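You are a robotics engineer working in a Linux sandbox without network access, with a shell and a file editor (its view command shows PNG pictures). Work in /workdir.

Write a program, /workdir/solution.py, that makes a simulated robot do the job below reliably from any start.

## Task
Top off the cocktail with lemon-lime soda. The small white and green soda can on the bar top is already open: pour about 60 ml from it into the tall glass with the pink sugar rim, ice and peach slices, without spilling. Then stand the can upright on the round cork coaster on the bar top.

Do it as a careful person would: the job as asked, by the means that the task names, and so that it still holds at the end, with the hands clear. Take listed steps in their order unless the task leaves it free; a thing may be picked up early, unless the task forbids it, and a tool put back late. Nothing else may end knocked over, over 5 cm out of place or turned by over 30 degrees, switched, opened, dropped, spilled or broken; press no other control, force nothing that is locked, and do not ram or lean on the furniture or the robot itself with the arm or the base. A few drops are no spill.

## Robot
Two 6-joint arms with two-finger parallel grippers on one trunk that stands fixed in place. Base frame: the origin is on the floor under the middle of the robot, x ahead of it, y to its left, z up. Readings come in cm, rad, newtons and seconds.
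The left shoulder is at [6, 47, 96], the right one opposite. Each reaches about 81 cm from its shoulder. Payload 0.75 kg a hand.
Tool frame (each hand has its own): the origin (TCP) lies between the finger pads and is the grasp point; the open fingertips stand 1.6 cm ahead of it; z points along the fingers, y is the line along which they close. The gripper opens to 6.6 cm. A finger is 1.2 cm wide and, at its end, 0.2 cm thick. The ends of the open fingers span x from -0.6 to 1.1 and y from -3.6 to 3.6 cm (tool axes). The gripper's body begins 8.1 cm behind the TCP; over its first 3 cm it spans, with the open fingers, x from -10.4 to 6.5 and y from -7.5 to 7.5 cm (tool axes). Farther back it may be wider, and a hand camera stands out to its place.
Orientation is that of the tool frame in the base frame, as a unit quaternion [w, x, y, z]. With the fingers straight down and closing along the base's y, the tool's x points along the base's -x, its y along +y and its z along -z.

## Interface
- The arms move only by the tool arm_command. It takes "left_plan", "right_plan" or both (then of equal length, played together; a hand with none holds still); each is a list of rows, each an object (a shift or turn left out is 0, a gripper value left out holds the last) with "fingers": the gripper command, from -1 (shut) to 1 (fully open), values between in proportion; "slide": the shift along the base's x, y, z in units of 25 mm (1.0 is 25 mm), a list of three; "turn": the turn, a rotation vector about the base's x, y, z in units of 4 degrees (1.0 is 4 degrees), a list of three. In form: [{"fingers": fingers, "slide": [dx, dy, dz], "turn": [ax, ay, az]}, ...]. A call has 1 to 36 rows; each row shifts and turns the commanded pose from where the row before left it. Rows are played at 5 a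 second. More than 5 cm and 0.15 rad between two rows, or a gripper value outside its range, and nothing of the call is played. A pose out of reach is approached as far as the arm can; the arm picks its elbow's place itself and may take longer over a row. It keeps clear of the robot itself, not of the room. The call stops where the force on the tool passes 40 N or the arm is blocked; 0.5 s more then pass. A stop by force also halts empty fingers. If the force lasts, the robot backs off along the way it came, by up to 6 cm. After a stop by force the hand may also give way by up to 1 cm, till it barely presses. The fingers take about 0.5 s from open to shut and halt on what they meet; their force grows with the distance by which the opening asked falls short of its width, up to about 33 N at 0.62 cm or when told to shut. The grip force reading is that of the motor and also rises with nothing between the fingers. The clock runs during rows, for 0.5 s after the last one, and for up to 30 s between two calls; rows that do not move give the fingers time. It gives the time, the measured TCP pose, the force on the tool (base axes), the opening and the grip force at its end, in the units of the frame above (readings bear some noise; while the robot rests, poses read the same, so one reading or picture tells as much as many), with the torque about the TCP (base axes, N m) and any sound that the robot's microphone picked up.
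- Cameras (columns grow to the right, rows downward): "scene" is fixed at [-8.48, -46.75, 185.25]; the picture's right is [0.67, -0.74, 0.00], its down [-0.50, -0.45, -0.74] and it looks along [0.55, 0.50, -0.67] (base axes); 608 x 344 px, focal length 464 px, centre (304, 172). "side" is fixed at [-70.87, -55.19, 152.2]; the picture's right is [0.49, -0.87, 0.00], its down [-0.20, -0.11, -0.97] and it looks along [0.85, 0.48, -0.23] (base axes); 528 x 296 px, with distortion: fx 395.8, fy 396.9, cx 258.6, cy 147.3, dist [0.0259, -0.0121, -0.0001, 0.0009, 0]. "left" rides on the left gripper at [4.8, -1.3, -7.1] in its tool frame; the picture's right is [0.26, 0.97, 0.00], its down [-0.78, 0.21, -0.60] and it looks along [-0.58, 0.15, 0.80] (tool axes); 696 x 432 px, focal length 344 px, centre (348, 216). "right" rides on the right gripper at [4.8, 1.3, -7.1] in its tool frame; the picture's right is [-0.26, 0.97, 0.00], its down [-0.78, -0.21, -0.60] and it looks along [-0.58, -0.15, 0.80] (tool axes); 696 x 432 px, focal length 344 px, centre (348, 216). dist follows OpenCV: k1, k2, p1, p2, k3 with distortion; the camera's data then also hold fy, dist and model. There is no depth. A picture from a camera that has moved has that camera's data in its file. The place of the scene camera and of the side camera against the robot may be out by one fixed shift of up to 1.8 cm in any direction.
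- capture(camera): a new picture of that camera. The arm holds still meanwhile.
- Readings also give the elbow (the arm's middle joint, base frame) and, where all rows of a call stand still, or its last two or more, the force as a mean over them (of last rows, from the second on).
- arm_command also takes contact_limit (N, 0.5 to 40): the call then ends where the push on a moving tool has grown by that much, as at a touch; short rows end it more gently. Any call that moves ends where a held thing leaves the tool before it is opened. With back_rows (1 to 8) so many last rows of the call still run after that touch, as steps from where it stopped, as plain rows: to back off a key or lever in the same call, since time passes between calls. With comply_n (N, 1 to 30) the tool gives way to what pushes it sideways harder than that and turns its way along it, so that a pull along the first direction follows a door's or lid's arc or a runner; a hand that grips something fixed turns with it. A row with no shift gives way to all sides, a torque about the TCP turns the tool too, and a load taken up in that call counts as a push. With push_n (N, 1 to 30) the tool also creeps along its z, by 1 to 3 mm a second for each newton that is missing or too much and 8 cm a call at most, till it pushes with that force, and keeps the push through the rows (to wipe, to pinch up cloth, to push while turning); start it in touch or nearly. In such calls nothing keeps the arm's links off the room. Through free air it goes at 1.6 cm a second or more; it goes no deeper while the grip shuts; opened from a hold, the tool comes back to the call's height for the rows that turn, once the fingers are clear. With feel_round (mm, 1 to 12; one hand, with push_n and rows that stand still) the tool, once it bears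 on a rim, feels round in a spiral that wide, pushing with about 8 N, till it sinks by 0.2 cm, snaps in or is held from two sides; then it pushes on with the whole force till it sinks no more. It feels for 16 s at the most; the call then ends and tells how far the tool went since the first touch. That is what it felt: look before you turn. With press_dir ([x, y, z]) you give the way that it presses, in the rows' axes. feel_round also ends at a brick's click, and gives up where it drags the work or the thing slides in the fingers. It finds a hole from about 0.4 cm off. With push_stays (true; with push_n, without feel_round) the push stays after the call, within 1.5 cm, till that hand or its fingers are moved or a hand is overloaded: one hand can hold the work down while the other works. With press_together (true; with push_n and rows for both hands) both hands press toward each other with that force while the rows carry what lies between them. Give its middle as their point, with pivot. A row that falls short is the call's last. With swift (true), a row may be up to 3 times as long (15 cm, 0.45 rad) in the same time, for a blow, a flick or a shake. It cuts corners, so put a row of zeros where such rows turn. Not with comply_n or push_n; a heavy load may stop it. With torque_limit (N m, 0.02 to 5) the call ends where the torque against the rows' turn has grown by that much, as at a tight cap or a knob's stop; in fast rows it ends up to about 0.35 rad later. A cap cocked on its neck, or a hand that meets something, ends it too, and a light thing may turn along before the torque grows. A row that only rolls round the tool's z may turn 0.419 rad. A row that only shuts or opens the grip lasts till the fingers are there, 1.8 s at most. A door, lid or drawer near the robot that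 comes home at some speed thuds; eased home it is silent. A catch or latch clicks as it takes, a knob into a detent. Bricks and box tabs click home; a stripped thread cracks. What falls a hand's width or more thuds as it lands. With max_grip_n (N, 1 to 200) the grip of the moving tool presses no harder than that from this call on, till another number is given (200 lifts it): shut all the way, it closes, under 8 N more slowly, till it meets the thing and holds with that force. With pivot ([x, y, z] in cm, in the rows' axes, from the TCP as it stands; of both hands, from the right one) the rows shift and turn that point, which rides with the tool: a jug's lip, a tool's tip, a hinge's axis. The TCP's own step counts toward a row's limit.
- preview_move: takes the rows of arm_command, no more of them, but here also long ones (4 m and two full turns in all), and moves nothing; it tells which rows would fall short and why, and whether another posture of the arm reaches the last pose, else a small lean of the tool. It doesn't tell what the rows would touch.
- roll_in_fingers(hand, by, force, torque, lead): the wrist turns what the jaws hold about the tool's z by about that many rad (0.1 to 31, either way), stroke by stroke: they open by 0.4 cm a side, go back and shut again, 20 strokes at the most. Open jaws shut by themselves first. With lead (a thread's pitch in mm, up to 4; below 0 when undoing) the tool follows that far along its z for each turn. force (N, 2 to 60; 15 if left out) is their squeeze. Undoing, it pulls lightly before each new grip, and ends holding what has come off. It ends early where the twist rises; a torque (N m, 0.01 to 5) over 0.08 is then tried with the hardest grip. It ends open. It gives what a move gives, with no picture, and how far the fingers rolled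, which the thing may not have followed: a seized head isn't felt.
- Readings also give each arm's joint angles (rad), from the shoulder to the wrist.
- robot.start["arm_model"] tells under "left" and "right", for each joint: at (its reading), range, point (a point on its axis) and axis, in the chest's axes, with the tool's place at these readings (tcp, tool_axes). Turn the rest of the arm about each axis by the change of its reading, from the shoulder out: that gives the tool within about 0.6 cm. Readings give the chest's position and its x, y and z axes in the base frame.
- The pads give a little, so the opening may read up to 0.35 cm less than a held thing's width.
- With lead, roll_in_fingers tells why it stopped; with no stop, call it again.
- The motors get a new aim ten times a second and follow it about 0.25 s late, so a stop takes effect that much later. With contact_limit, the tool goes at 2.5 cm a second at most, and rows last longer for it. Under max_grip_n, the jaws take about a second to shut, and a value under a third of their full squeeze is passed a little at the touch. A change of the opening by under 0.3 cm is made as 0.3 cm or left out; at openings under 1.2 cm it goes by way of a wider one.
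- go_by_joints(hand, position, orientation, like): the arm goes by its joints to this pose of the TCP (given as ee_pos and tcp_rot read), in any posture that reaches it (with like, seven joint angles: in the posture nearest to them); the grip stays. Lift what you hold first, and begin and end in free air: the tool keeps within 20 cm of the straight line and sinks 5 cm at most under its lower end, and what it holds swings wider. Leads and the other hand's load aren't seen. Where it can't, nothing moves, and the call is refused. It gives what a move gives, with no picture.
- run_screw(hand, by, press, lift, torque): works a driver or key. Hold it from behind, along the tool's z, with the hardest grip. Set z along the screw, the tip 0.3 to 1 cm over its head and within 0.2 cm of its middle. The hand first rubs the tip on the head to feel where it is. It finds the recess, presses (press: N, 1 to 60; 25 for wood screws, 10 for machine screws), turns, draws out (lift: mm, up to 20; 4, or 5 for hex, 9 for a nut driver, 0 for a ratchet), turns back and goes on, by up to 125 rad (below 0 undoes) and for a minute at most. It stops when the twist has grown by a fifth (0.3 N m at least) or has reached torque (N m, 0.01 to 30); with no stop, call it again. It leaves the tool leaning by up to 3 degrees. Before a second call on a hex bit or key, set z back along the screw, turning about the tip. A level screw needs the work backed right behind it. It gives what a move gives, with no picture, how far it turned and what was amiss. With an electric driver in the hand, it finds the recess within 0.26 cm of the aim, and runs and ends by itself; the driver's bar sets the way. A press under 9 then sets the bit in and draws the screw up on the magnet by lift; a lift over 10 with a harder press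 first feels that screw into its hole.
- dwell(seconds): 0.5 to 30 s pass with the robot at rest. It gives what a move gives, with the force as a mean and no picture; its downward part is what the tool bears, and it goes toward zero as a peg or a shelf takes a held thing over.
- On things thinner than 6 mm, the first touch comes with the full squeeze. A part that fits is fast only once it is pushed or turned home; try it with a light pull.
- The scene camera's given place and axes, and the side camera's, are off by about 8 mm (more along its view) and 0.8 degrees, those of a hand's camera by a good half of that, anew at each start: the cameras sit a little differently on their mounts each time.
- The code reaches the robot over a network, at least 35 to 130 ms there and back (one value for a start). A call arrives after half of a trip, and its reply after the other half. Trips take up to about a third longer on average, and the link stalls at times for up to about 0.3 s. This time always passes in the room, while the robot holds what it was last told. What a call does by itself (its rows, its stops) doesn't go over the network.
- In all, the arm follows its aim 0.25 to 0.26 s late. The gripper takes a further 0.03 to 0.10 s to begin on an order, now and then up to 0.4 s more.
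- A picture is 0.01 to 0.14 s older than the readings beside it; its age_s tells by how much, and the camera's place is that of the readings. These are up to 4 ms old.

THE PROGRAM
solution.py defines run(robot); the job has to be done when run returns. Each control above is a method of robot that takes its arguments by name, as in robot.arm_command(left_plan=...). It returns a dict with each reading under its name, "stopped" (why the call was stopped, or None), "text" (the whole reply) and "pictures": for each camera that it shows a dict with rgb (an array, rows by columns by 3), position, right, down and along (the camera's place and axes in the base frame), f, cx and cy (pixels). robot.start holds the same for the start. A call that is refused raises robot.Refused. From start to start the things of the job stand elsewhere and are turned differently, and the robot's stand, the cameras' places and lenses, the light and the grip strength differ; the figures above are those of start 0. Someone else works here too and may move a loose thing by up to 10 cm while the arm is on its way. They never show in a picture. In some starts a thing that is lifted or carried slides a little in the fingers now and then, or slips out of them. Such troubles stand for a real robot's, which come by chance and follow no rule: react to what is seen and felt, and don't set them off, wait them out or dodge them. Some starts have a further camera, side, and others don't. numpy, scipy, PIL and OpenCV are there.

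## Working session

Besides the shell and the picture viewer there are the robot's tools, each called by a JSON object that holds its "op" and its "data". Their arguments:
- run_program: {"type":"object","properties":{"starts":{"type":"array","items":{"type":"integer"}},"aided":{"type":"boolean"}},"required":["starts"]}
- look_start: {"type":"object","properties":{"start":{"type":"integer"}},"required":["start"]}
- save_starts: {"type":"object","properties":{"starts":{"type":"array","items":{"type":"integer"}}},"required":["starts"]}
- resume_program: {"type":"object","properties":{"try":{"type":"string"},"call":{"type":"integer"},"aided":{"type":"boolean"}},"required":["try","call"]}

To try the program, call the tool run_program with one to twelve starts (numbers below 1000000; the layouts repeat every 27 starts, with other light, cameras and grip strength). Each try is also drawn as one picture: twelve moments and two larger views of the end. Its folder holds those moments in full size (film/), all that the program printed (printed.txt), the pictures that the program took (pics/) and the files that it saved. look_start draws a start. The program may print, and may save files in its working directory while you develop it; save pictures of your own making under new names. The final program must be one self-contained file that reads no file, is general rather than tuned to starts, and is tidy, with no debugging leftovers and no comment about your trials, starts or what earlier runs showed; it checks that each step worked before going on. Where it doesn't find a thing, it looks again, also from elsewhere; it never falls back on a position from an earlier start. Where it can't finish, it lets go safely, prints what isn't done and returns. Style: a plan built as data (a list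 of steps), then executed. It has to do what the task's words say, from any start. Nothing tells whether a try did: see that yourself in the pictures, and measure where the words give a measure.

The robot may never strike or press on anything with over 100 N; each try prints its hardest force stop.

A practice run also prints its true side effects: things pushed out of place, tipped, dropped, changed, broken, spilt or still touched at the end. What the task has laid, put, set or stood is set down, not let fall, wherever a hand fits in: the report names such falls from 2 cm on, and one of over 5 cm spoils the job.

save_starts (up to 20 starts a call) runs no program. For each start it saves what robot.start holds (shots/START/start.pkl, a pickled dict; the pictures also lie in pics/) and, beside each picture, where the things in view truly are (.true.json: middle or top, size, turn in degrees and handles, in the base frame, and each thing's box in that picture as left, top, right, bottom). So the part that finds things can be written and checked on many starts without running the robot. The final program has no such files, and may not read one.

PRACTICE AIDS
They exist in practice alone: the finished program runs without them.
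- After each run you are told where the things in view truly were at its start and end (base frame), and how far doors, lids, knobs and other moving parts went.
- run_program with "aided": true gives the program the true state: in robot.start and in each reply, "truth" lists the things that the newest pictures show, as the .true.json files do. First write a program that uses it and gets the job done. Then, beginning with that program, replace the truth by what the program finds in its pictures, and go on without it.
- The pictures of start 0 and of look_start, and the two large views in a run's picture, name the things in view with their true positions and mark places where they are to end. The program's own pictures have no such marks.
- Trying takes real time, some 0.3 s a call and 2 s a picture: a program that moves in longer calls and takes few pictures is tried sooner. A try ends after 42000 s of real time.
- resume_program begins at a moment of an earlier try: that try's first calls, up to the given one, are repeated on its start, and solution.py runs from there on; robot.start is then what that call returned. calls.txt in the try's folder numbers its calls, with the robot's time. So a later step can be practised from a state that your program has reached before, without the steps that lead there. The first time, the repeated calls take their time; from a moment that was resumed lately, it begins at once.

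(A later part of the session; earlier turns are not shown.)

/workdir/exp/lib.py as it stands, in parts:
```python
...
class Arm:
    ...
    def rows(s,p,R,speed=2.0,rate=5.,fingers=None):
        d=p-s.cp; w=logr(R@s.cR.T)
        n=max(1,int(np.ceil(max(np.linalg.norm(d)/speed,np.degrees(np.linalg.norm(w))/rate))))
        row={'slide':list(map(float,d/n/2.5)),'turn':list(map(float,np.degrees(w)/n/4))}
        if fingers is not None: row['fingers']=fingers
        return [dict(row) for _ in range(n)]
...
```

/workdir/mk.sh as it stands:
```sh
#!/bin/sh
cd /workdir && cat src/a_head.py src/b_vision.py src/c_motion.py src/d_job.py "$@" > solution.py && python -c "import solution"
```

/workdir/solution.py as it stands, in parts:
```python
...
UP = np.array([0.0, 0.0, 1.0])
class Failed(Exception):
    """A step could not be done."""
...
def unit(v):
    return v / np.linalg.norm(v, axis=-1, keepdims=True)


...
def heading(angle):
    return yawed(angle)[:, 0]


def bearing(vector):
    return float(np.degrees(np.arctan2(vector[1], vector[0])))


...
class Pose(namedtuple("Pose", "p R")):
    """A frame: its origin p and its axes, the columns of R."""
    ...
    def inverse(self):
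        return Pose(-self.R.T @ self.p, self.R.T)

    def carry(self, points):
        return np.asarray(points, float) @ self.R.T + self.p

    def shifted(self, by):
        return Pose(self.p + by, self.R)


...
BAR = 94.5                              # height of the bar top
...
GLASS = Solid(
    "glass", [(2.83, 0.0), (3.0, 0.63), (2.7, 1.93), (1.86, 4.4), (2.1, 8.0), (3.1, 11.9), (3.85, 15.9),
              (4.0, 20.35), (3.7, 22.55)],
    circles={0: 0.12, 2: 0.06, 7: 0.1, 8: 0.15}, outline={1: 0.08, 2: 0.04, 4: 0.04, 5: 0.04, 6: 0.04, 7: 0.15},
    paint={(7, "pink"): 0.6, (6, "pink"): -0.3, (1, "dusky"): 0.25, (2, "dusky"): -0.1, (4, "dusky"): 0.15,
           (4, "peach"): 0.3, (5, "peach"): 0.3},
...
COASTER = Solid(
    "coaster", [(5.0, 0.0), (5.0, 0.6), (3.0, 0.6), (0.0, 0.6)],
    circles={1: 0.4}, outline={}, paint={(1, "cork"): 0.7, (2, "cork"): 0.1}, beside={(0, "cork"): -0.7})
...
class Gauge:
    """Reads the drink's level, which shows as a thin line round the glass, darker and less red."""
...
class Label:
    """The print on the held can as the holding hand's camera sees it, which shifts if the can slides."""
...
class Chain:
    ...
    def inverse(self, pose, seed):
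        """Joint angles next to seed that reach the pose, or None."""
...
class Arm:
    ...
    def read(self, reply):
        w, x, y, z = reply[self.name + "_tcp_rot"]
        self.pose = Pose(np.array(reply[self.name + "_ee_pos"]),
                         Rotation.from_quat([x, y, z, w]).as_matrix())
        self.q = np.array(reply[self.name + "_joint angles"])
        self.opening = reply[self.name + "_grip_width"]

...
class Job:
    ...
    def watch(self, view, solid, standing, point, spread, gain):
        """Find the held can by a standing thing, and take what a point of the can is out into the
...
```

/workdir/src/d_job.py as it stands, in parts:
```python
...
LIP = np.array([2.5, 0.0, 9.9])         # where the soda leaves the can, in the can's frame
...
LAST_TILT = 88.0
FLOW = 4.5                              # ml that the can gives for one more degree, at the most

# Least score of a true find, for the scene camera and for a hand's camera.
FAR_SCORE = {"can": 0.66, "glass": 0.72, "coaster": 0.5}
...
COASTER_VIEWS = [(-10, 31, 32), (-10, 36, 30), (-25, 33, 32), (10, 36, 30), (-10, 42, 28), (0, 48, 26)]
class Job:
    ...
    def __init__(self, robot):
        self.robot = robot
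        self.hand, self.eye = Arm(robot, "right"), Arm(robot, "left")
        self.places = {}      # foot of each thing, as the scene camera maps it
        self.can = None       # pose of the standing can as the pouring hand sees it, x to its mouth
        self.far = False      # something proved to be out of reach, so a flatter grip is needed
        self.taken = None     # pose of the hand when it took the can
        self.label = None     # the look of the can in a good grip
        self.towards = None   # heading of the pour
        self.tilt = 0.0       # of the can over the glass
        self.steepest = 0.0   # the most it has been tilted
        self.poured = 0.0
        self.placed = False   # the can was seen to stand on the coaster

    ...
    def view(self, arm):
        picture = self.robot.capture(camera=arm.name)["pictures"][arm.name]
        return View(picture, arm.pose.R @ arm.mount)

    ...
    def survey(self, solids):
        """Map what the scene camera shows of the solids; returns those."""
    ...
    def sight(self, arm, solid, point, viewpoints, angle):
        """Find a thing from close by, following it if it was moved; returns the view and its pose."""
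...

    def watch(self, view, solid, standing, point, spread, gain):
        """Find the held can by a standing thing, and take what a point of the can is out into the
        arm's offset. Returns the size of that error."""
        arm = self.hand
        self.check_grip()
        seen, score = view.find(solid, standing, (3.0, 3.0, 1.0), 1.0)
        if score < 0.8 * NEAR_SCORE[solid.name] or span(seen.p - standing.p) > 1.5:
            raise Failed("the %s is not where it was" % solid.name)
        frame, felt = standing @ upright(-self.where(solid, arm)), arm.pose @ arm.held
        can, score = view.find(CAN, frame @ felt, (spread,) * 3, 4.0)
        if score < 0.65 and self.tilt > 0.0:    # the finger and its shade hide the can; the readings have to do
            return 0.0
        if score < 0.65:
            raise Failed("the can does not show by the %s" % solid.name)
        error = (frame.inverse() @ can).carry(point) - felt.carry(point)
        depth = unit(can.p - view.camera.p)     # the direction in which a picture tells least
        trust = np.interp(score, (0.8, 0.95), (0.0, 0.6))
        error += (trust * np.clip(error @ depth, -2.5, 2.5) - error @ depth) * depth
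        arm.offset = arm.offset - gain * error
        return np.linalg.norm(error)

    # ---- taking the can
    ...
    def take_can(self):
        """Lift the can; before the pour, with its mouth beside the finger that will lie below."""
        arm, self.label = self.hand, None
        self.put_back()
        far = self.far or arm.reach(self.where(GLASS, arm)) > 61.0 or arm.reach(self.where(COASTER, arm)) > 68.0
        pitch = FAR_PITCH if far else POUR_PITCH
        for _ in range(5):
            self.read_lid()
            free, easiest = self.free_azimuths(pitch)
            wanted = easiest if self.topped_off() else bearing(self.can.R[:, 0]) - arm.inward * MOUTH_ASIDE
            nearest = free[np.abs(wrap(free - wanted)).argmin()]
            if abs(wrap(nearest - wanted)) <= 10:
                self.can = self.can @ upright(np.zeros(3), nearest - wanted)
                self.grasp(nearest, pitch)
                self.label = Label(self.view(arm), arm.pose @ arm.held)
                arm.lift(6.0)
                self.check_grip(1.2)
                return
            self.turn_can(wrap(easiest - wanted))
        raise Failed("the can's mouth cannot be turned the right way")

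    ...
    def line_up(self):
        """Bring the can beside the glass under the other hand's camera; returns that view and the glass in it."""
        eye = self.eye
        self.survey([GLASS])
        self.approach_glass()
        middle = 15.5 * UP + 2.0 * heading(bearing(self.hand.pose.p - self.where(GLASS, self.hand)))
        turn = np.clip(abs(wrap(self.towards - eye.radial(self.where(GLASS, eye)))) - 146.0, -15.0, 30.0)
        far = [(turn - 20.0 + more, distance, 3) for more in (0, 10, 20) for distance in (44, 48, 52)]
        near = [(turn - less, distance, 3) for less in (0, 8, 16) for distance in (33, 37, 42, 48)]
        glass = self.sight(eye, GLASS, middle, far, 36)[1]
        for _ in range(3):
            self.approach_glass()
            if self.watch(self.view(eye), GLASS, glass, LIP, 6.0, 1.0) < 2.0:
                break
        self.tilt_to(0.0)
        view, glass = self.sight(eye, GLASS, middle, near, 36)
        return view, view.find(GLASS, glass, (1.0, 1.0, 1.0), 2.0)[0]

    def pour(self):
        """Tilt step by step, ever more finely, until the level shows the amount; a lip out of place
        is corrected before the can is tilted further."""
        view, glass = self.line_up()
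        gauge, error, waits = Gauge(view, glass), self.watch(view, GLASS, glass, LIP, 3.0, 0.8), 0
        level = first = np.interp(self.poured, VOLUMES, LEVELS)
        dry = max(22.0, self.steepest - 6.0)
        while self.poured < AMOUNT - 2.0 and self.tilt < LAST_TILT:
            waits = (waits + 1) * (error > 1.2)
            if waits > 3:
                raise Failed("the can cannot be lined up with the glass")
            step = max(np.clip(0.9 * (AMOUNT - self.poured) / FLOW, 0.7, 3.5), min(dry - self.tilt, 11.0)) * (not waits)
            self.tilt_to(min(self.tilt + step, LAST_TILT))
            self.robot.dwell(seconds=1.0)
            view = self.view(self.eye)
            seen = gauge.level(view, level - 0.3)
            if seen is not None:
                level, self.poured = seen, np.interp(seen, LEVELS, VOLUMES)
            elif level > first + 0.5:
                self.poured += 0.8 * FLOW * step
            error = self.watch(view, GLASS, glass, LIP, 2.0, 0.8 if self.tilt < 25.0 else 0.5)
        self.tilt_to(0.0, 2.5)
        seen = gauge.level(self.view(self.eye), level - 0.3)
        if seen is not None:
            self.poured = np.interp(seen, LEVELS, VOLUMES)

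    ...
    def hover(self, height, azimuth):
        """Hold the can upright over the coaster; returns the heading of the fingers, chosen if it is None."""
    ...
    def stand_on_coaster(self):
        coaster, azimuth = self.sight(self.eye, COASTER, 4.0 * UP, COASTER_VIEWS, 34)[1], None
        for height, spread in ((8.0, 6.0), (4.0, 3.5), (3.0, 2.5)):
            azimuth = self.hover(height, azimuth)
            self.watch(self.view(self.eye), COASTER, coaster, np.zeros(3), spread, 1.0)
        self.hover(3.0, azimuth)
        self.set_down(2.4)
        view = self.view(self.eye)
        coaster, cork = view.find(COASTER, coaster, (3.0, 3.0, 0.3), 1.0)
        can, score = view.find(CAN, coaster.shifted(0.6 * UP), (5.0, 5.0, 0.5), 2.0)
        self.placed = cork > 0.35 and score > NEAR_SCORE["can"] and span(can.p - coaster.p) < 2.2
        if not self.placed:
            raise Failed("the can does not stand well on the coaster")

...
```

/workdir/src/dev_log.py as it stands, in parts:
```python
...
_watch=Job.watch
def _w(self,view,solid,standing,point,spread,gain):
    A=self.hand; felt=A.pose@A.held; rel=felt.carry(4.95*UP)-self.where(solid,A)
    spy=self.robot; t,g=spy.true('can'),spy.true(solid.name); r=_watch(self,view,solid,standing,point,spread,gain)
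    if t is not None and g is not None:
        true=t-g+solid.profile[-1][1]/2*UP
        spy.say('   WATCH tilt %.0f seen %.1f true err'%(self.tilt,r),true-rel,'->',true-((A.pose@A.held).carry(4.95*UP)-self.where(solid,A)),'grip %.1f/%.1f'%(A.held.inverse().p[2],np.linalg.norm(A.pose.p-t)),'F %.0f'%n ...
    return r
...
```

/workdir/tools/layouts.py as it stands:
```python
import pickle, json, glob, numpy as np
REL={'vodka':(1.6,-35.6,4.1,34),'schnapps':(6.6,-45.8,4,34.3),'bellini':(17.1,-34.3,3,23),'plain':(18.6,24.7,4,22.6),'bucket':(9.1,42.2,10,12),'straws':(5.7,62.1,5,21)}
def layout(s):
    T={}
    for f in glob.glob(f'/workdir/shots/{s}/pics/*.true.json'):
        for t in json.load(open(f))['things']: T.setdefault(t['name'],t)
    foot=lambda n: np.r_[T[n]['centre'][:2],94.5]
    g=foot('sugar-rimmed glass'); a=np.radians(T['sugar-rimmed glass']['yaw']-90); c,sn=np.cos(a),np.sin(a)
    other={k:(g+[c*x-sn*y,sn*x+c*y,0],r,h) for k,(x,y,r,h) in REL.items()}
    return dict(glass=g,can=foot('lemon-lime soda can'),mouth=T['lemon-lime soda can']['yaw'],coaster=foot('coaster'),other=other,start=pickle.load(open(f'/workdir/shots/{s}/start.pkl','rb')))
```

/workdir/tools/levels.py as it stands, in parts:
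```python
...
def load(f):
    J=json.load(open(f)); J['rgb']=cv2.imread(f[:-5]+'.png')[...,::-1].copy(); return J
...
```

```bash
cd /workdir && grep -av "mouth" runs/032_start219/dev.txt | cut -c1-150 | sed -n '1,56p'
```

```text
0 > find_things
1    scene glass 0.92 moved [ 4.94 23.97  0.  ] lean 0 err [ 0.54  2.17 -0.02] tilt 0
1    scene can 0.66 moved [ 22.7  -11.91   0.  ] lean 0 err [ 39.3  -13.91   0.05] tilt 0
1    scene coaster 0.83 moved [-9.08 35.64  0.  ] lean 0 err [-0.68  1.34  0.  ] tilt 0
1 > look_over
4    scene glass 0.93 moved [-0.02 -0.03  0.  ] lean 0 err [ 0.52  2.14 -0.02] tilt 0
4    scene can 0.66 moved [ 22.82 -11.8    0.  ] lean 0 err [ 39.42 -13.8    0.05] tilt 0
4    scene coaster 0.82 moved [0.03 0.05 0.  ] lean 0 err [-0.65  1.4   0.  ] tilt 0
4    left coaster 0.97 moved [-0.21 -0.62 -1.48] lean 2 err [-0.87  0.77 -1.48] tilt 0
4    left glass 1.16 moved [-1.85 -0.76 -0.18] lean 3 err [-0.98  0.49 -1.69] tilt 0
4    left can 0.98 moved [-15.68   2.91  -1.48] lean 6 err [-0.81 -0.9  -3.11] tilt 0
5 > look_over
8    scene glass 0.92 moved [-0.02 -0.01  0.  ] lean 0 err [ 0.5   2.13 -0.02] tilt 0
8    scene can 0.60 moved [-2.11 -0.38  0.  ] lean 0 err [-1.18  0.52  0.05] tilt 0
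8    scene coaster 0.21 moved [ 7.99 13.91  0.  ] lean 0 err [ 7.33 15.31  0.  ] tilt 0
8    right glass 1.19 moved [-0.32 -1.1   1.63] lean 0 err [0.09 1.03 1.61] tilt 0
8    right coaster 0.91 moved [ 1.06  0.35 -0.33] lean 2 err [0.08 0.63 1.31] tilt 0
8    right can 0.60 moved [-0.09  0.85 -0.74] lean 2 err [0.35 0.63 0.94] tilt 0
9 > take_can
9 > put_back
9 > read_lid
12    scene glass 0.94 moved [0.04 0.04 0.  ] lean 0 err [ 0.54  2.17 -0.02] tilt 0
12    scene can 0.59 moved [-2.08 -0.36  0.  ] lean 0 err [-1.15  0.55  0.05] tilt 0
12    left can 1.08 moved [0.84 1.6  1.19] lean 2 err [-0.15  1.04 -0.42] tilt 0
12 > turn_can -89.4
12 > grasp 7.6 48.0
15    mount [ 0.3  -0.12 -0.03] 0.87
15    left can 1.10 moved [0.98 0.48 0.28] lean 3 err [ 0.75  1.41 -0.14] tilt 0
18    left can 1.14 moved [ 0.17 -0.05  0.14] lean 3 err [0.86 1.33 0.  ] tilt 0
22    left can 1.17 moved [-0.13 -0.05  0.01] lean 3 err [0.8  1.27 0.02] tilt 0
25    grip -1 5.36 [ 0.16 -0.17 -0.07]
33    touch sank 2.0 lag -0.02 -> 0.75 [5.2, -7.9, 11.7]
33 > let_go
34    grip 1 6.6 [-0.09 -0.11  0.75]
36 > read_lid
39    scene glass 0.93 moved [-0.03 -0.06  0.  ] lean 0 err [ 0.51  2.11 -0.02] tilt 0
39    scene can 0.74 moved [-6.07 -5.9   0.  ] lean 0 err [-3.74 -3.88  0.05] tilt 0
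39    left can 1.02 moved [5.61 6.3  1.18] lean 3 err [-0.01  0.93 -0.43] tilt 0
39 > grasp -26.6 30.0
42    mount [-0.03  0.01  0.04] 0.86
42    left can 1.06 moved [1.62 0.7  0.29] lean 2 err [ 1.46  1.57 -0.13] tilt 0
45    left can 1.09 moved [ 0.37 -0.17  0.42] lean 2 err [1.66 1.5  0.28] tilt 0
48    left can 1.04 moved [ 0.16 -0.    0.07] lean 3 err [1.74 1.45 0.35] tilt 0
51    grip -1 5.18 [ 0.05 -0.   -0.2 ]
54    label 0.01
60 > stand_on_coaster
63    scene glass 0.95 moved [-0.05 -0.02  0.  ] lean 0 err [ 0.47  2.09 -0.02] tilt 0
63    scene coaster 0.15 moved [-3.01  8.56  0.  ] lean 0 err [-2.6 10.3  0. ] tilt 0
63    right coaster 0.67 moved [ 0.21  0.25 -0.81] lean 3 err [0.3  0.88 0.83] tilt 0
66    label 0.42
66    right coaster 0.61 moved [ 0.13 -0.01 -0.02] lean 3 err [0.43 0.86 0.8 ] tilt 0
66    right can 0.84 moved [ 2.9   5.48 -0.32] lean 3 err [0.02 0.82 1.06] tilt 1
66    WATCH tilt 0 seen 1.6 true err [ 2.84  5.24 -0.56] -> [ 2.2   4.54 -1.88] grip 5.1/2.3 F 15 elb 2.07
70    label 0.34
70    right coaster 0.49 moved [-0.09 -0.33  0.17] lean 3 err [0.21 0.55 1.  ] tilt 0
70    right can 0.75 moved [ 1.73  3.5  -1.52] lean 3 err [-0.21 -0.11  1.48] tilt 2
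```

```bash
cd /workdir && cat > tools/t_off.py <<'E'
import sys,glob,re,pickle,numpy as np
sys.path.insert(0,'/workdir')
from solution import *
np.set_printoptions(precision=1,suppress=True,linewidth=200,sign=' ')
N={'can':'lemon-lime soda can','glass':'sugar-rimmed glass','coaster':'coaster'}
S=pickle.load(open('/workdir/tools/watch.pkl','rb')); rows=[]
def tool(e,h):
    w,x,y,z=e['read'][h+'_tcp_rot']; return Pose(np.array(e['read'][h+'_ee_pos']),Rotation.from_quat([x,y,z,w]).as_matrix())
for name,seq in S.items():
    L=pickle.load(open('/workdir/runs/%s/log.pkl'%name,'rb')); w=seq[0]
    if w['solid']!='glass': continue
    hand='left' if w['cam']=='right' else 'right'
    L=[e for e in L if e['n']<=w['n']]
    def errs(cam,solid,tag=None,least=0.):
        r=[]
        for e in L:
            for f in e['fits']:
                if e['cam']==cam and f[0]==solid and N[solid] in e['truth'] and f[2]>least and (tag is None or e['tag']==tag):
                    h={'can':4.95,'glass':11.3,'coaster':.3}[solid]; r.append(Pose(*f[1]).p-(np.array(e['truth'][N[solid]]['centre'])-h*UP))
        return r
    sg=errs('scene','glass',None,.72); hg=errs(hand,'glass','look_over',1.0); eg=errs(w['cam'],'glass','look_over',1.0); gr=errs(hand,'can','grasp',.85)
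    if not sg: print(name,'no scene glass'); continue
    i=max(k for k,e in enumerate(L) if e['tag']=='grasp' and e['fits']); can=Pose(*L[i]['fits'][-1][1])
    nxt=L[i+1]
    if nxt['cam']!=hand or nxt['tag']!='take_can': 
        at=tool(L[i],hand); at=at.shifted(4*heading(bearing(at.R[:,2])))
    else: at=tool(nxt,hand)
    held=at.inverse()@can; held=held.shifted([0,-held.carry(5.3*UP)[1],0])
    e=[e for e in L if e['n']>=w['n']-1 and N['can'] in e['truth']][0]
    felt=(tool(e,hand)@held).carry(4.95*UP); armerr=felt-np.array(e['truth'][N['can']]['centre'])
    B=sg[-1]-armerr; C=(hg[0] if hg else sg[-1])-armerr; D=np.mean([sg[-1]]+hg[:1]+eg[:1],0)-armerr
    rows.append((w['true'],B,C,D,armerr,gr[-1]))
    print(name.ljust(13),hand[0],'now',w['true'],'scene',B,'hand',C,'mean',D,'arm',armerr,'grasp',gr[-1])
R=np.array(rows); np.set_printoptions(precision=2)
for k,n in enumerate(['now','scene','hand','mean','arm','grasp']): x=np.hypot(R[:,k,0],R[:,k,1]); print(n,'xy rms %.2f max %.2f'%(np.sqrt((x**2).mean()),x.max()),'z mean %.2f sd %.2f'%(R[:,k,2].mean(),R[:,k,2].std()))
print('z arm-grasp',(R[:,4,2]-R[:,5,2]).mean(),(R[:,4,2]-R[:,5,2]).std())
E
python tools/t_off.py
```

```text
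022_start7    r now [-1.1  0.4 -0.4] scene [ 0.4  1.4  0.3] hand [-2.8  0.  -0.7] mean [-0.8  0.7  0.4] arm [ 0.7 -0.7 -0.3] grasp [ 1.2 -1.7  0.1]
022_start8    l now [ 1.3 -1.  -0.1] scene [ 1.7 -0.6 -0.9] hand [ 1.  -2.4  0.1] mean [ 1.1 -1.2 -0.3] arm [-0.3 -0.1  0.9] grasp [ 0.4  0.2  0.6]
023_start10   r now [ 4.1  3.1 -0.2] scene [ 3.4  3.  -0.5] hand [-0.2  1.2 -0.3] mean [ 0.6  0.8  0.3] arm [ 0.1 -0.   0.5] grasp [ 0.3 -0.2  0.3]
023_start26   r now [-5.5  0.7 -0.1] scene [ 1.2 -0.1  1.2] hand [-3.   2.5  0.3] mean [ 0.1  1.5  1. ] arm [-0.1 -0.6 -1.2] grasp [-0.8 -1.7 -1.3]
023_start3    l now [-0.5  0.2  0. ] scene [-1.6 -0.1  0.2] hand [-2.1  0.7 -1.9] mean [-1.4  0.3  0.2] arm [ 0.8  0.9 -0.2] grasp [ 1.7  1.4  0.3]
023_start4    r now [ 0.8 -0.2  1.1] scene [ 3.1  0.3 -1. ] hand [ 0.8 -0.2  1. ] mean [ 1.3 -0.3  0.3] arm [-0.3  0.8  1. ] grasp [-1.1  1.5  0.1]
023_start7    r now [-1.4  0.2  0. ] scene [ 0.1  1.5  0.4] hand [-3.2  0.3 -0.5] mean [-1.   0.9  0.7] arm [ 0.9 -1.  -0.4] grasp [ 1.4 -1.7  0.2]
023_start9    r now [-1.4  1.4 -1.4] scene [ 1.1  0.7  0.2] hand [-1.3  1.5 -1.5] mean [-0.5  1.2 -0.3] arm [ 0.1 -0.5 -0.2] grasp [ 0.6 -1.3  0. ]
024_start117  r now [-1.2  0.4  0.2] scene [ 0.3  0.2  0.3] hand [-1.2  1.9 -0.6] mean [-0.4  0.9  0.1] arm [ 0.2 -0.5 -0.3] grasp [ 0.7 -1.3  0.1]
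024_start144  r now [-1.6  0.3  0.3] scene [-2.  -2.9  0. ] hand [-1.8  1.9 -0.7] mean [-1.4 -0.3 -0.5] arm [ 0.8 -0.4 -0. ] grasp [ 0.5 -1.3 -0. ]
024_start171  r now [-0.1  0.6 -0.1] scene [ 1.8  1.2 -0. ] hand [-0.7  1.5 -1. ] mean [ 0.6  1.2 -0.6] arm [ 0.1 -0.4  0. ] grasp [ 0.5 -1.3  0. ]
024_start36   r now [-1.5  1.6 -0.6] scene [ 1.7 -1.4 -0. ] hand [-1.6  1.5 -0.7] mean [-0.1  0.2 -0.8] arm [ 0.2 -0.3  0. ] grasp [ 0.6 -1.3  0.1]
024_start63   r now [-0.9  1.3 -0.1] scene [ 0.6  1.9  0. ] hand [-1.2  1.8 -0.8] mean [-0.3  1.5 -0.5] arm [ 0.1 -0.3 -0. ] grasp [ 0.6 -1.2  0. ]
024_start90   r now [-0.8  1.6 -4.6] scene [ 0.4  1.6 -4.3] hand [-1.1  1.6 -4.7] mean [-0.4  1.4 -4.6] arm [ 0.1 -0.4  4.3] grasp [ 0.7 -1.1  0.1]
027_start33   r now [ 0.3  0.1 -0.1] scene [-0.7 -0.4 -0.1] hand [-0.7 -0.4 -0.1] mean [-0.7 -0.9  0.2] arm [ 0.2 -0.1  0.1] grasp [ 0.4 -0.3  0.4]
027_start41   r now [ 0.4  0.1  0.6] scene [ 0.4  1.2 -0. ] hand [ 0.1  0.   0.6] mean [ 0.3  0.6  0.3] arm [-0.9 -0.3  0. ] grasp [-0.9 -0.3 -0.2]
027_start46 no scene glass
027_start47   r now [ 0.3  0.6  0.1] scene [ 2.9 -4.  -0.3] hand [-1.5  1.9 -0.1] mean [ 0.4 -1.3  0.7] arm [-0.1 -0.1  0.3] grasp [ 0.2 -0.5  0.1]
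027_start8    l now [ 1.1 -0.9 -0. ] scene [ 1.7 -0.6 -0.8] hand [ 1.2 -2.3  0.3] mean [ 1.2 -1.1  0.1] arm [-0.5 -0.1  0.8] grasp [ 0.4  0.3  0.4]
027_start90   r now [-1.3  1.3  0.1] scene [ 0.2  1.7  0.2] hand [-1.2  1.7 -0.1] mean [-0.6  1.4 -0.1] arm [ 0.3 -0.5 -0.2] grasp [ 0.7 -1.2  0.1]
028_start41   r now [-0.9  0.5 -0.2] scene [-1.2  0.6 -0.4] hand [-1.6 -0.6  0.2] mean [-2.5  0.7 -1.9] arm [ 0.8  0.3  0.4] grasp [-0.1 -0.4 -0. ]
028_start52   r now [-0.8  0.7  0.7] scene [-0.1  2.2 -0. ] hand [-0.8  0.7  0.6] mean [-1.1  0.9 -0.2] arm [-0.1  0.   0. ] grasp [ 0.2 -0.4  0.1]
028_start71   r now [ 1.9 -3.2  2.3] scene [ 0.3 -1.   0. ] hand [ 1.9 -3.1  2.2] mean [ 1.4 -1.   1.3] arm [-0.1  0.5 -0. ] grasp [-0.4  1.3 -0.1]
029_start200  r now [ 0.7 -1.7 -0.9] scene [-0.6 -1.2 -0.5] hand [ 0.8 -1.7 -1.2] mean [ 1.1 -1.2 -0.1] arm [ 0.1  0.2  0.5] grasp [ 0.6  0.5  0.9]
029_start201  r now [-1.2  0.3  0.7] scene [ 0.2 -0.7  0.9] hand [-3.1  0.7 -0.6] mean [-1.3  0.9 -0.1] arm [ 0.2 -1.  -0.9] grasp [ 1.3 -1.9 -0. ]
029_start202  r now [-1.6  1.5  0.8] scene [-0.9  3.9  1.2] hand [-3.1  1.2 -1.5] mean [-1.   2.1  0.6] arm [ 0.2 -1.1 -1.2] grasp [ 0.1 -2.6 -0.2]
029_start203  r now [-0.3 -0.3 -0.1] scene [ 1.5  0.6 -0.1] hand [ 0.7  1.6 -0.1] mean [-0.3  1.4 -1.4] arm [ 0.  -0.   0.1] grasp [ 0.3 -0.4  0.1]
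029_start205  r now [-0.3 -0.8 -0.4] scene [-0.2 -1.5 -0.3] hand [-0.4 -1.4 -0.9] mean [-0.4 -0.9 -1.4] arm [ 0.4  0.3  0.3] grasp [ 0.1  0.   0.2]
029_start206  r now [ 0.  -1.9  0.3] scene [ 0.  -1.5 -0.3] hand [ 1.9 -2.6  1.4] mean [ 1.5 -1.   0.8] arm [ 0.   0.5  0.3] grasp [-0.5  1.4 -0.1]
029_start207  r now [ 3.6  0.   1.7] scene [ 1.2 -1.8 -1.2] hand [ 1.2 -1.8 -1.2] mean [ 0.1 -0.9 -1.8] arm [-0.7  1.2  1.2] grasp [-2.1  2.9  0.3]
029_start208  r now [-0.7 -0.4 -0.3] scene [-0.9 -0.  -0.2] hand [-1.1 -0.4 -1.6] mean [-0.3 -0.5 -0.6] arm [-0.1 -0.4  0.2] grasp [ 0.5 -0.6  0.3]
029_start209  r now [-0.3  0.5 -0. ] scene [ 0.8 -0.8 -0.1] hand [-1.   1.5  0.3] mean [-0.1 -0.5  0.9] arm [-0.  -0.1  0.1] grasp [ 0.1 -0.4 -0.1]
029_start210  r now [ 1.5  1.4 -1.7] scene [ 1.   1.5 -1.1] hand [-0.5  1.4 -1.2] mean [ 0.5  1.2 -0.8] arm [ 0.1  0.1  1.1] grasp [-0.5  0.2 -0. ]
029_start41   r now [ 0.2  0.2  0.3] scene [ 0.2  1.1 -0.3] hand [-0.2 -0.1  0.3] mean [-1.1  1.3 -1.7] arm [-0.7 -0.2  0.3] grasp [-1.  -0.2 -0.3]
031_start211  r now [ 1.4 -1.4 -0.2] scene [-0.8  0.9 -1.2] hand [ 2.  -0.4  1.6] mean [-0.4 -1.  -0.2] arm [-0.3  0.7  1.2] grasp [-0.2  1.5  0.6]
031_start219  l now [ 0.6  1.8  0. ] scene [-0.4  1.3  0.5] hand [-2.4 -0.1 -1.1] mean [-1.2  0.5  0.6] arm [ 0.9  0.9 -0.5] grasp [ 1.9  1.5  0.3]
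now xy rms 2.03 max 5.52 z mean -0.07 sd 1.06
scene xy rms 2.09 max 4.97 z mean -0.24 sd 0.90
hand xy rms 2.24 max 3.86 z mean -0.41 sd 1.18
mean xy rms 1.41 max 2.64 z mean -0.27 sd 1.09
arm xy rms 0.70 max 1.44 z mean 0.24 sd 0.90
grasp xy rms 1.50 max 3.58 z mean 0.09 sd 0.35
z arm-grasp 0.14561472571421633 0.8483601237903826
```

```bash
cd /workdir && cat > tools/t_filter.py <<'E'
import pickle,numpy as np
np.set_printoptions(precision=2,suppress=True,linewidth=200)
S=pickle.load(open('/workdir/tools/watch.pkl','rb'))
A=[dict(w,run=r) for r,s in S.items() for w in s]
for solid in ('glass','coaster'):
  for tl,th in ((0,1),(1,200)):
    for lo,hi in ((0,.65),(.65,.75),(.75,.8),(.8,.85),(.85,.9),(.9,.95),(.95,1.05),(1.05,2)):
        B=[w for w in A if w['solid']==solid and lo<=w['score']<hi and tl<=w['tilt']<th]
        if not B: continue
        e=np.array([w['meas']-w['true'] for w in B]); d=np.array([w['depth'] for w in B]); ed=(e*d).sum(1); el=np.linalg.norm(e-ed[:,None]*d,axis=1)
        print(solid,'tilt',tl,'score',lo,hi,'n',len(B),'depth mean %.2f sd %.2f max %.1f  lateral rms %.2f max %.1f'%(ed.mean(),ed.std(),abs(ed).max(),np.sqrt((el**2).mean()),el.max()))
print('drift between steps')
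for kind in ('glass0','glass','to coaster','coaster'):
    D=[]
    for s in S.values():
        for a,b in zip(s,s[1:]):
            if a['grips']!=b['grips']: continue
            k='to coaster' if a['solid']!=b['solid'] else 'glass0' if (a['solid']=='glass' and b['tilt']==0) else a['solid']
            if k==kind: D.append(b['true']-a['after'])
    D=np.array(D); print(kind,len(D),'rms',np.sqrt((D**2).mean(0)),'max',abs(D).max(0))
E
python tools/t_filter.py
```

```text
glass tilt 0 score 0 0.65 n 1 depth mean 4.98 sd 0.00 max 5.0  lateral rms 0.82 max 0.8
glass tilt 0 score 0.85 0.9 n 1 depth mean -0.50 sd 0.00 max 0.5  lateral rms 0.32 max 0.3
glass tilt 0 score 0.9 0.95 n 4 depth mean -0.07 sd 1.85 max 3.1  lateral rms 0.54 max 0.8
glass tilt 0 score 0.95 1.05 n 36 depth mean -1.06 sd 0.79 max 2.9  lateral rms 0.61 max 1.3
glass tilt 0 score 1.05 2 n 31 depth mean -0.64 sd 0.58 max 2.4  lateral rms 0.41 max 0.9
glass tilt 1 score 0 0.65 n 111 depth mean 0.10 sd 1.38 max 4.9  lateral rms 0.32 max 0.7
glass tilt 1 score 0.65 0.75 n 104 depth mean -0.18 sd 0.97 max 3.6  lateral rms 0.39 max 1.0
glass tilt 1 score 0.75 0.8 n 73 depth mean 0.06 sd 1.42 max 4.1  lateral rms 0.41 max 0.8
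glass tilt 1 score 0.8 0.85 n 71 depth mean 0.12 sd 1.20 max 4.2  lateral rms 0.35 max 0.8
glass tilt 1 score 0.85 0.9 n 106 depth mean -0.07 sd 0.74 max 2.3  lateral rms 0.35 max 1.0
glass tilt 1 score 0.9 0.95 n 123 depth mean 0.26 sd 1.09 max 4.7  lateral rms 0.34 max 0.9
glass tilt 1 score 0.95 1.05 n 83 depth mean -0.18 sd 0.62 max 3.2  lateral rms 0.28 max 0.7
glass tilt 1 score 1.05 2 n 15 depth mean -0.06 sd 0.40 max 1.0  lateral rms 0.29 max 0.5
coaster tilt 0 score 0.65 0.75 n 1 depth mean -2.88 sd 0.00 max 2.9  lateral rms 0.25 max 0.2
coaster tilt 0 score 0.75 0.8 n 1 depth mean -0.87 sd 0.00 max 0.9  lateral rms 0.11 max 0.1
coaster tilt 0 score 0.8 0.85 n 3 depth mean 0.46 sd 0.06 max 0.5  lateral rms 0.27 max 0.3
coaster tilt 0 score 0.85 0.9 n 2 depth mean 0.88 sd 0.06 max 0.9  lateral rms 0.29 max 0.4
coaster tilt 0 score 0.9 0.95 n 11 depth mean 0.83 sd 0.16 max 1.2  lateral rms 0.38 max 0.5
coaster tilt 0 score 0.95 1.05 n 24 depth mean 0.67 sd 0.36 max 2.1  lateral rms 0.44 max 0.8
coaster tilt 0 score 1.05 2 n 61 depth mean 0.65 sd 0.37 max 1.9  lateral rms 0.34 max 0.6
drift between steps
glass0 33 rms [0.41 0.47 0.24] max [2.11 1.14 0.48]
glass 686 rms [0.11 0.12 0.1 ] max [1.51 1.86 0.67]
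to coaster 30 rms [0.79 0.95 0.52] max [2.27 2.72 1.47]
coaster 68 rms [0.07 0.09 0.1 ] max [0.17 0.34 0.31]
```

```bash
cd /workdir && cat > tools/t_filter2.py <<'E'
import pickle,numpy as np,itertools
S=pickle.load(open('/workdir/tools/watch.pkl','rb')); S.pop('024_start90',None); I=np.eye(3)
def old():
    def f(w,e,new):
        if w['score']<.65: return 0*e
        d=w['depth']; e=e+(np.interp(w['score'],(.8,.95),(0,.6))*np.clip(e@d,-2.5,2.5)-e@d)*d
        return e*(1. if w['spread']>=6 or w['solid']=='coaster' else .8 if w['tilt']<25 else .5)
    return f
def kf(lat=.35,lo=4.,hi=1.,q=.15,q0=.4,p0=(2.5,2.5,1.),floor=.65):
    P=[None]
    def f(w,e,new):
        if new: P[0]=np.diag(np.square(p0))
        P[0]=P[0]+(q if w['tilt']>0 else q0)**2*I
        if w['score']<floor: return 0*e
        d=w['depth']; R=lat**2*I+np.interp(w['score'],(.65,1.),(lo,hi))**2*np.outer(d,d)
        K=P[0]@np.linalg.inv(P[0]+R); P[0]=P[0]-K@P[0]; return K@e
    return f
def sim(make,kick=0.,show=False):
    pour,cst,z=[],[],[]
    for name,s in S.items():
      for ang in ([0] if not kick else range(0,360,45)):
        f=make(); x=s[0]['true']+kick*np.array([np.cos(np.radians(ang)),np.sin(np.radians(ang)),0]); p=[]; c=None
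        for k,w in enumerate(s):
            new=k==0 or s[k-1]['grips']!=w['grips'] or s[k-1]['solid']!=w['solid']
            if k: x=w['true'].copy() if s[k-1]['grips']!=w['grips'] else x+w['true']-s[k-1]['after']
            if w['tilt']>24: p.append(np.hypot(*x[:2]))
            if w['tilt']>0: z.append(x[2])
            x=x-f(w,w['meas']-w['true']+x,new)
            if w['solid']=='coaster': c=np.hypot(*x[:2])
        if p: pour.append(max(p))
        if c is not None: cst.append(c)
        if show and (max(p,default=0)>1.1 or (c or 0)>1.1): print('  ',name,'%.1f %.1f'%(max(p,default=0),c or 0),end='')
    return 'pour mean %.2f max %.2f  coaster mean %.2f max %.2f  z min %.2f'%(np.mean(pour),max(pour),np.mean(cst),max(cst),min(z))
if __name__=='__main__':
    print('old',sim(old,show=True),'| kick',sim(old,3.))
    for lo,hi,q,q0 in itertools.product((2.5,4,8),(1.,1.8),(.15,.3),(.4,)):
        m=lambda:kf(lo=lo,hi=hi,q=q,q0=q0); print(lo,hi,q,q0,sim(m),'| kick',sim(m,3.))
E
python tools/t_filter2.py
```

```text
   022_start7 3.2 1.1   023_start26 1.2 1.0   023_start3 1.4 0.4   023_start4 0.5 1.2   024_start117 1.9 0.2   024_start144 1.6 0.9   027_start8 1.3 0.8   029_start206 1.4 0.1   029_start210 0.6 1.4   031_start219 1.7 0.3   032_start219 0.0 4.5old pour mean 0.86 max 3.24  coaster mean 0.80 max 4.52  z min -0.43 | kick pour mean 0.95 max 3.33  coaster mean 0.81 max 6.72  z min -0.63
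2.5 1.0 0.15 0.4 pour mean 0.87 max 2.81  coaster mean 0.71 max 1.38  z min -0.43 | kick pour mean 0.87 max 2.89  coaster mean 0.71 max 1.68  z min -0.46
2.5 1.0 0.3 0.4 pour mean 0.93 max 3.10  coaster mean 0.71 max 1.38  z min -0.43 | kick pour mean 0.93 max 3.16  coaster mean 0.71 max 1.68  z min -0.46
2.5 1.8 0.15 0.4 pour mean 0.86 max 2.66  coaster mean 0.66 max 1.62  z min -0.39 | kick pour mean 0.87 max 2.83  coaster mean 0.66 max 1.99  z min -0.44
2.5 1.8 0.3 0.4 pour mean 0.89 max 2.84  coaster mean 0.66 max 1.62  z min -0.41 | kick pour mean 0.90 max 2.99  coaster mean 0.66 max 1.99  z min -0.45
4 1.0 0.15 0.4 pour mean 0.85 max 2.76  coaster mean 0.70 max 1.75  z min -0.42 | kick pour mean 0.85 max 2.88  coaster mean 0.70 max 2.24  z min -0.46
4 1.0 0.3 0.4 pour mean 0.89 max 2.99  coaster mean 0.70 max 1.75  z min -0.42 | kick pour mean 0.89 max 3.08  coaster mean 0.70 max 2.24  z min -0.46
4 1.8 0.15 0.4 pour mean 0.83 max 2.62  coaster mean 0.66 max 1.94  z min -0.39 | kick pour mean 0.85 max 2.84  coaster mean 0.66 max 2.49  z min -0.44
4 1.8 0.3 0.4 pour mean 0.85 max 2.78  coaster mean 0.65 max 1.94  z min -0.41 | kick pour mean 0.87 max 2.97  coaster mean 0.65 max 2.49  z min -0.45
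8 1.0 0.15 0.4 pour mean 0.84 max 2.66  coaster mean 0.69 max 2.43  z min -0.42 | kick pour mean 0.85 max 2.89  coaster mean 0.69 max 3.22  z min -0.45
8 1.0 0.3 0.4 pour mean 0.86 max 2.80  coaster mean 0.69 max 2.43  z min -0.41 | kick pour mean 0.87 max 3.01  coaster mean 0.69 max 3.22  z min -0.46
8 1.8 0.15 0.4 pour mean 0.83 max 2.53  coaster mean 0.65 max 2.50  z min -0.38 | kick pour mean 0.85 max 2.88  coaster mean 0.66 max 3.32  z min -0.44
8 1.8 0.3 0.4 pour mean 0.83 max 2.63  coaster mean 0.65 max 2.50  z min -0.41 | kick pour mean 0.85 max 2.96  coaster mean 0.65 max 3.32  z min -0.45
```

```bash
cd /workdir && python - <<'E'
import pickle,numpy as np,cv2
S=pickle.load(open('tools/watch.pkl','rb')); rows=[]
for name in ('031_start219','031_start211','029_start206'):
    L=pickle.load(open('runs/%s/log.pkl'%name,'rb')); s=S[name]; hand='left' if s[0]['cam']=='right' else 'right'
    g=[w for w in s if w['solid']=='glass']; i=[k for k,w in enumerate(g) if w['tilt']>0][0]
    row=[]
    for w in (g[0],g[i-1],g[i+1],g[i+6]):
        e=[e for e in L if e['n']==w['n'] and e['cam']==hand][0]; im=np.ascontiguousarray(e['pic']['rgb'][::-1,::-1,::-1]); im=cv2.resize(im,None,fx=.55,fy=.55,interpolation=cv2.INTER_AREA)
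        cv2.putText(im,'%s t%d'%(name[4:],w['tilt']),(2,16),0,.5,(0,0,255),1); row.append(im)
    rows.append(np.hstack(row))
cv2.imwrite('view/a.png',np.vstack(rows))
E
```

```text
(no output)
```

View /workdir/view/a.png

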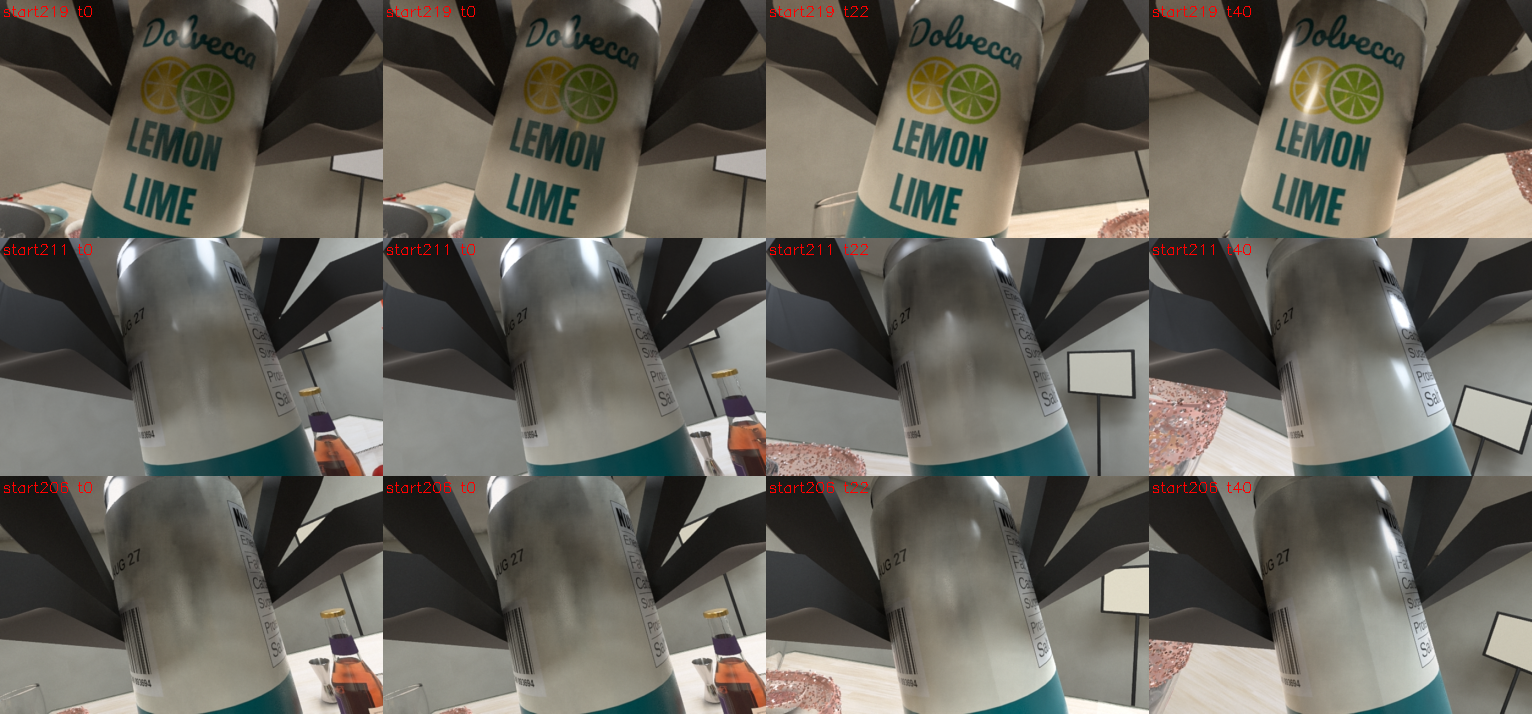

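```bash
cd /workdir && cat >> tools/t_off.py <<'E'
eye=3*R[:,3]-R[:,1]-R[:,2]; M=(R[:,0]+R[:,1]+eye)/3; x=np.hypot(M[:,0],M[:,1]); print('mean with now: rms %.2f max %.2f'%(np.sqrt((x**2).mean()),x.max()))
z=R[:,4,2]-R[:,5,2]; z=z[abs(z)<3]; print('z from grasp sd %.2f max %.2f'%(z.std(),abs(z).max()))
E
python tools/t_off.py | tail -2
cat > tools/t_filter3.py <<'E'
from t_filter2 import *
for lo,hi,q in ((3,1.2,.2),(3,1.2,.25),(3,1.5,.25),(4,1.5,.25),(4,1.2,.2),(3,1.5,.3)):
    m=lambda:kf(lo=lo,hi=hi,q=q,q0=q,p0=(2.,2.,.8)); print(lo,hi,q,sim(m),'| kick',sim(m,3.))
log=[]
def spy():
    f=kf(lo=3,hi=1.5,q=.25,q0=.25,p0=(2.,2.,.8))
    def g(w,e,new):
        c=f(w,e,new); d=w['depth']; sd=np.interp(w['score'],(.65,1.),(3,1.5)); R=.35**2*I+sd**2*np.outer(d,d)
        log.append((w['solid'],w['tilt']>0,w['spread'],np.linalg.norm(c),.35*np.sqrt(e@np.linalg.solve(R,e))*(w['score']>=.65))); return c
    return g
print(sim(spy,show=True))
for key in sorted({l[:3] for l in log}):
    v=np.array([l[3:] for l in log if l[:3]==key]); print(key,len(v),'corr',np.percentile(v[:,0],(50,90,100)).round(2),'misfit',np.percentile(v[:,1],(50,90,100)).round(2))
E
cd tools && python t_filter3.py
```

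```text
mean with now: rms 1.39 max 2.57
z from grasp sd 0.48 max 1.13
3 1.2 0.2 pour mean 0.84 max 2.79  coaster mean 0.67 max 1.82  z min -0.40 | kick pour mean 0.85 max 2.95  coaster mean 0.67 max 2.32  z min -0.45
3 1.2 0.25 pour mean 0.86 max 2.87  coaster mean 0.67 max 1.82  z min -0.40 | kick pour mean 0.87 max 3.02  coaster mean 0.67 max 2.33  z min -0.46
3 1.5 0.25 pour mean 0.85 max 2.78  coaster mean 0.65 max 1.90  z min -0.40 | kick pour mean 0.87 max 2.98  coaster mean 0.65 max 2.44  z min -0.45
4 1.5 0.25 pour mean 0.82 max 2.74  coaster mean 0.65 max 2.13  z min -0.39 | kick pour mean 0.85 max 2.98  coaster mean 0.65 max 2.77  z min -0.45
4 1.2 0.2 pour mean 0.82 max 2.74  coaster mean 0.67 max 2.06  z min -0.39 | kick pour mean 0.84 max 2.95  coaster mean 0.67 max 2.68  z min -0.45
3 1.5 0.3 pour mean 0.86 max 2.86  coaster mean 0.65 max 1.90  z min -0.41 | kick pour mean 0.89 max 3.05  coaster mean 0.65 max 2.44  z min -0.46
   022_start7 2.8 0.6   023_start26 1.2 1.0   024_start117 1.6 0.1   024_start144 1.2 0.6   027_start8 1.2 0.8   029_start206 1.5 0.1   031_start219 1.3 0.3   032_start219 0.0 1.9pour mean 0.85 max 2.78  coaster mean 0.65 max 1.90  z min -0.40
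('coaster', False, 2.5) 33 corr [0.09 0.2  0.45] misfit [0.13 0.25 0.4 ]
('coaster', False, 3.5) 34 corr [0.16 0.33 0.51] misfit [0.22 0.36 0.39]
('coaster', False, 6.0) 36 corr [0.99 1.9  3.71] misfit [0.89 1.62 2.3 ]
('glass', False, 2.0) 2 corr [0.32 0.34 0.34] misfit [0.33 0.36 0.37]
('glass', False, 3.0) 11 corr [0.23 0.37 0.45] misfit [0.38 0.44 0.6 ]
('glass', False, 6.0) 59 corr [1.05 2.77 5.51] misfit [0.83 2.42 5.65]
('glass', True, 2.0) 214 corr [0.06 0.2  0.66] misfit [0.11 0.3  0.61]
('glass', True, 3.0) 472 corr [0.08 0.26 2.59] misfit [0.15 0.38 2.37]
```

```bash
cd /workdir && cp -r src exp/src_030 && python - <<'E'
def sub(path, old, new):
    t=open(path).read(); assert t.count(old)==1,(path,old,t.count(old)); open(path,'w').write(t.replace(old,new))
d='src/d_job.py'
sub(d,'''FLOW = 4.5                              # ml that the can gives for one more degree, at the most
''','''FLOW = 4.5                              # ml that the can gives for one more degree, at the most
FIRST_DOUBT = np.diag([4.0, 4.0, 0.6])  # covariance of the held can's place before it is watched
''')
sub(d,'''        self.towards = None   # heading of the pour
''','''        self.doubt = None     # covariance of the held can's place by the thing that it is brought to
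        self.towards = None   # heading of the pour
''')
sub(d,'''    def watch(self, view, solid, standing, point, spread, gain):
        """Find the held can by a standing thing, and take what a point of the can is out into the
        arm's offset. Returns the size of that error."""
''','''    def watch(self, view, solid, standing, point, spread):
        """Find the held can by a standing thing, and take what a point of the can is out into the
        arm's offset, as a Kalman filter does. Returns the size of that correction."""
''')
sub(d,'''        depth = unit(can.p - view.camera.p)     # the direction in which a picture tells least
        trust = np.interp(score, (0.8, 0.95), (0.0, 0.6))
        error += (trust * np.clip(error @ depth, -2.5, 2.5) - error @ depth) * depth
        arm.offset = arm.offset - gain * error
        return np.linalg.norm(error)
''','''        depth = unit(can.p - view.camera.p) @ frame.R   # the direction in which a picture tells least
        noise = 0.12 * np.eye(3) + np.interp(score, (0.65, 1.0), (6.0, 1.5)) * np.outer(depth, depth)
        doubt = self.doubt + 0.06 * np.eye(3)
        gain = doubt @ np.linalg.inv(doubt + noise)
        self.doubt, arm.offset = doubt - gain @ doubt, arm.offset - gain @ error
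        return np.linalg.norm(gain @ error)
''')
sub(d,'''                self.label = Label(self.view(arm), arm.pose @ arm.held)
''','''                self.label = Label(self.view(arm), arm.pose @ arm.held)
                # From here on the three cameras have an equal say in where the things stand.
                arm.offset = np.r_[(arm.offset + self.eye.offset)[:2] / 3, self.can.p[2] - BAR]
''')
sub(d,'''        eye = self.eye
        self.survey([GLASS])
''','''        eye, self.doubt = self.eye, FIRST_DOUBT
        self.survey([GLASS])
''')
sub(d,"LIP, 6.0, 1.0) < 2.0:","LIP, 6.0) < 2.0:")
sub(d,'''        gauge, error, waits = Gauge(view, glass), self.watch(view, GLASS, glass, LIP, 3.0, 0.8), 0
''','''        gauge, correction, waits = Gauge(view, glass), self.watch(view, GLASS, glass, LIP, 3.0), 0
''')
sub(d,"waits = (waits + 1) * (error > 1.2)","waits = (waits + 1) * (correction > 0.7)")
sub(d,"            error = self.watch(view, GLASS, glass, LIP, 2.0, 0.8 if self.tilt < 25.0 else 0.5)\n","            correction = self.watch(view, GLASS, glass, LIP, 2.0)\n")
sub(d,'''        coaster, azimuth = self.sight(self.eye, COASTER, 4.0 * UP, COASTER_VIEWS, 34)[1], None
        for height, spread in ((8.0, 6.0), (4.0, 3.5), (3.0, 2.5)):
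            azimuth = self.hover(height, azimuth)
            self.watch(self.view(self.eye), COASTER, coaster, np.zeros(3), spread, 1.0)
''','''        """Line the can up with the coaster, set it down, and see that it stands there."""
        coaster = self.sight(self.eye, COASTER, 4.0 * UP, COASTER_VIEWS, 34)[1]
        self.doubt, azimuth = FIRST_DOUBT, None
        for height, spread in [(8.0, 6.0), (4.0, 4.0)] + [(3.0, 3.0)] * 5:
            azimuth = self.hover(height, azimuth)
            if self.watch(self.view(self.eye), COASTER, coaster, np.zeros(3), spread) < 0.3 and height == 3.0:
                break
        else:
            raise Failed("the can cannot be lined up with the coaster")
''')
l='src/dev_log.py'
sub(l,"def _w(self,view,solid,standing,point,spread,gain):","def _w(self,view,solid,standing,point,spread):")
sub(l,"r=_watch(self,view,solid,standing,point,spread,gain)","r=_watch(self,view,solid,standing,point,spread)")
E
./mk.sh && awk 'length>120 {print FILENAME": "FNR": "length}' solution.py; grep -n "watch" tools/fake*.py | head; cd tools; (python fake.py 0 > /tmp/f0 2>&1 &  python fake.py 1 > /tmp/f1 2>&1; wait); cut -c1-130 /tmp/f0 /tmp/f1
```

```text
0 r 144s off 0.0 T T rel136 d32 | elbow 0.69(look_o) bar 1.79(let_go) 
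2 r 142s off 0.0 lco- T T rel136 d32 | elbow 0.58(look_o) 
4 r 143s off 0.0 T T rel134 d32 |  
6 r 115s off 0.0 T rel136 d32 |  
8 l 100s off 0.0 rel136 d33 | elbow 0.55(stand_) arm 4.79(stand_) bar 1.79(let_go) glass 3.28(pour) 
10 r 144s off 0.0 T T rel136 d32 |  
12 r 118s off 0.0 T rel136 d32 |  
14 r 98s off 0.0 rel136 d32 | elbow 0.68(approa) 
16 r 121s off 0.0 T rel136 d32 |  
18 r 118s off 0.0 T rel136 d32 |  
20 r 121s off 0.0 T rel136 d32 |  
22 r 121s off 0.0 T rel136 d32 |  
24 r 97s off 0.0 rel136 d32 |  
26 r 117s off 0.0 T rel136 d32 | glass 3.27(turn_c) 
1 r 118s off 0.0 T rel136 d32 |  
3 l 120s off 0.0 T rel136 d32 | elbow 0.63(grasp) 
5 r 121s off 0.0 T rel136 d32 |  
7 r 125s off 0.2 T rel136 d32 | elbow 0.62(stand_) things 3.01(look_o) bar 1.79(let_go) 
9 r 92s off 0.0 rel136 d32 |  
11 r 98s off 0.0 rel136 d32 | bar 1.79(let_go) 
13 r 121s off 0.0 T rel136 d32 | elbow 0.65(look_o) 
15 r 99s off 0.0 rel136 d32 | elbow 0.74(look_o) 
17 r 96s off 0.0 lco- rel136 d32 |  
19 r 113s off 0.0 T rel136 d32 |  
21 r 142s off 0.0 T T rel136 d32 | elbow 0.68(look_o) 
23 r 96s off 0.0 rel136 d32 |  
25 r 141s off 0.0 T T rel136 d32 | elbow 0.69(look_o) 
```

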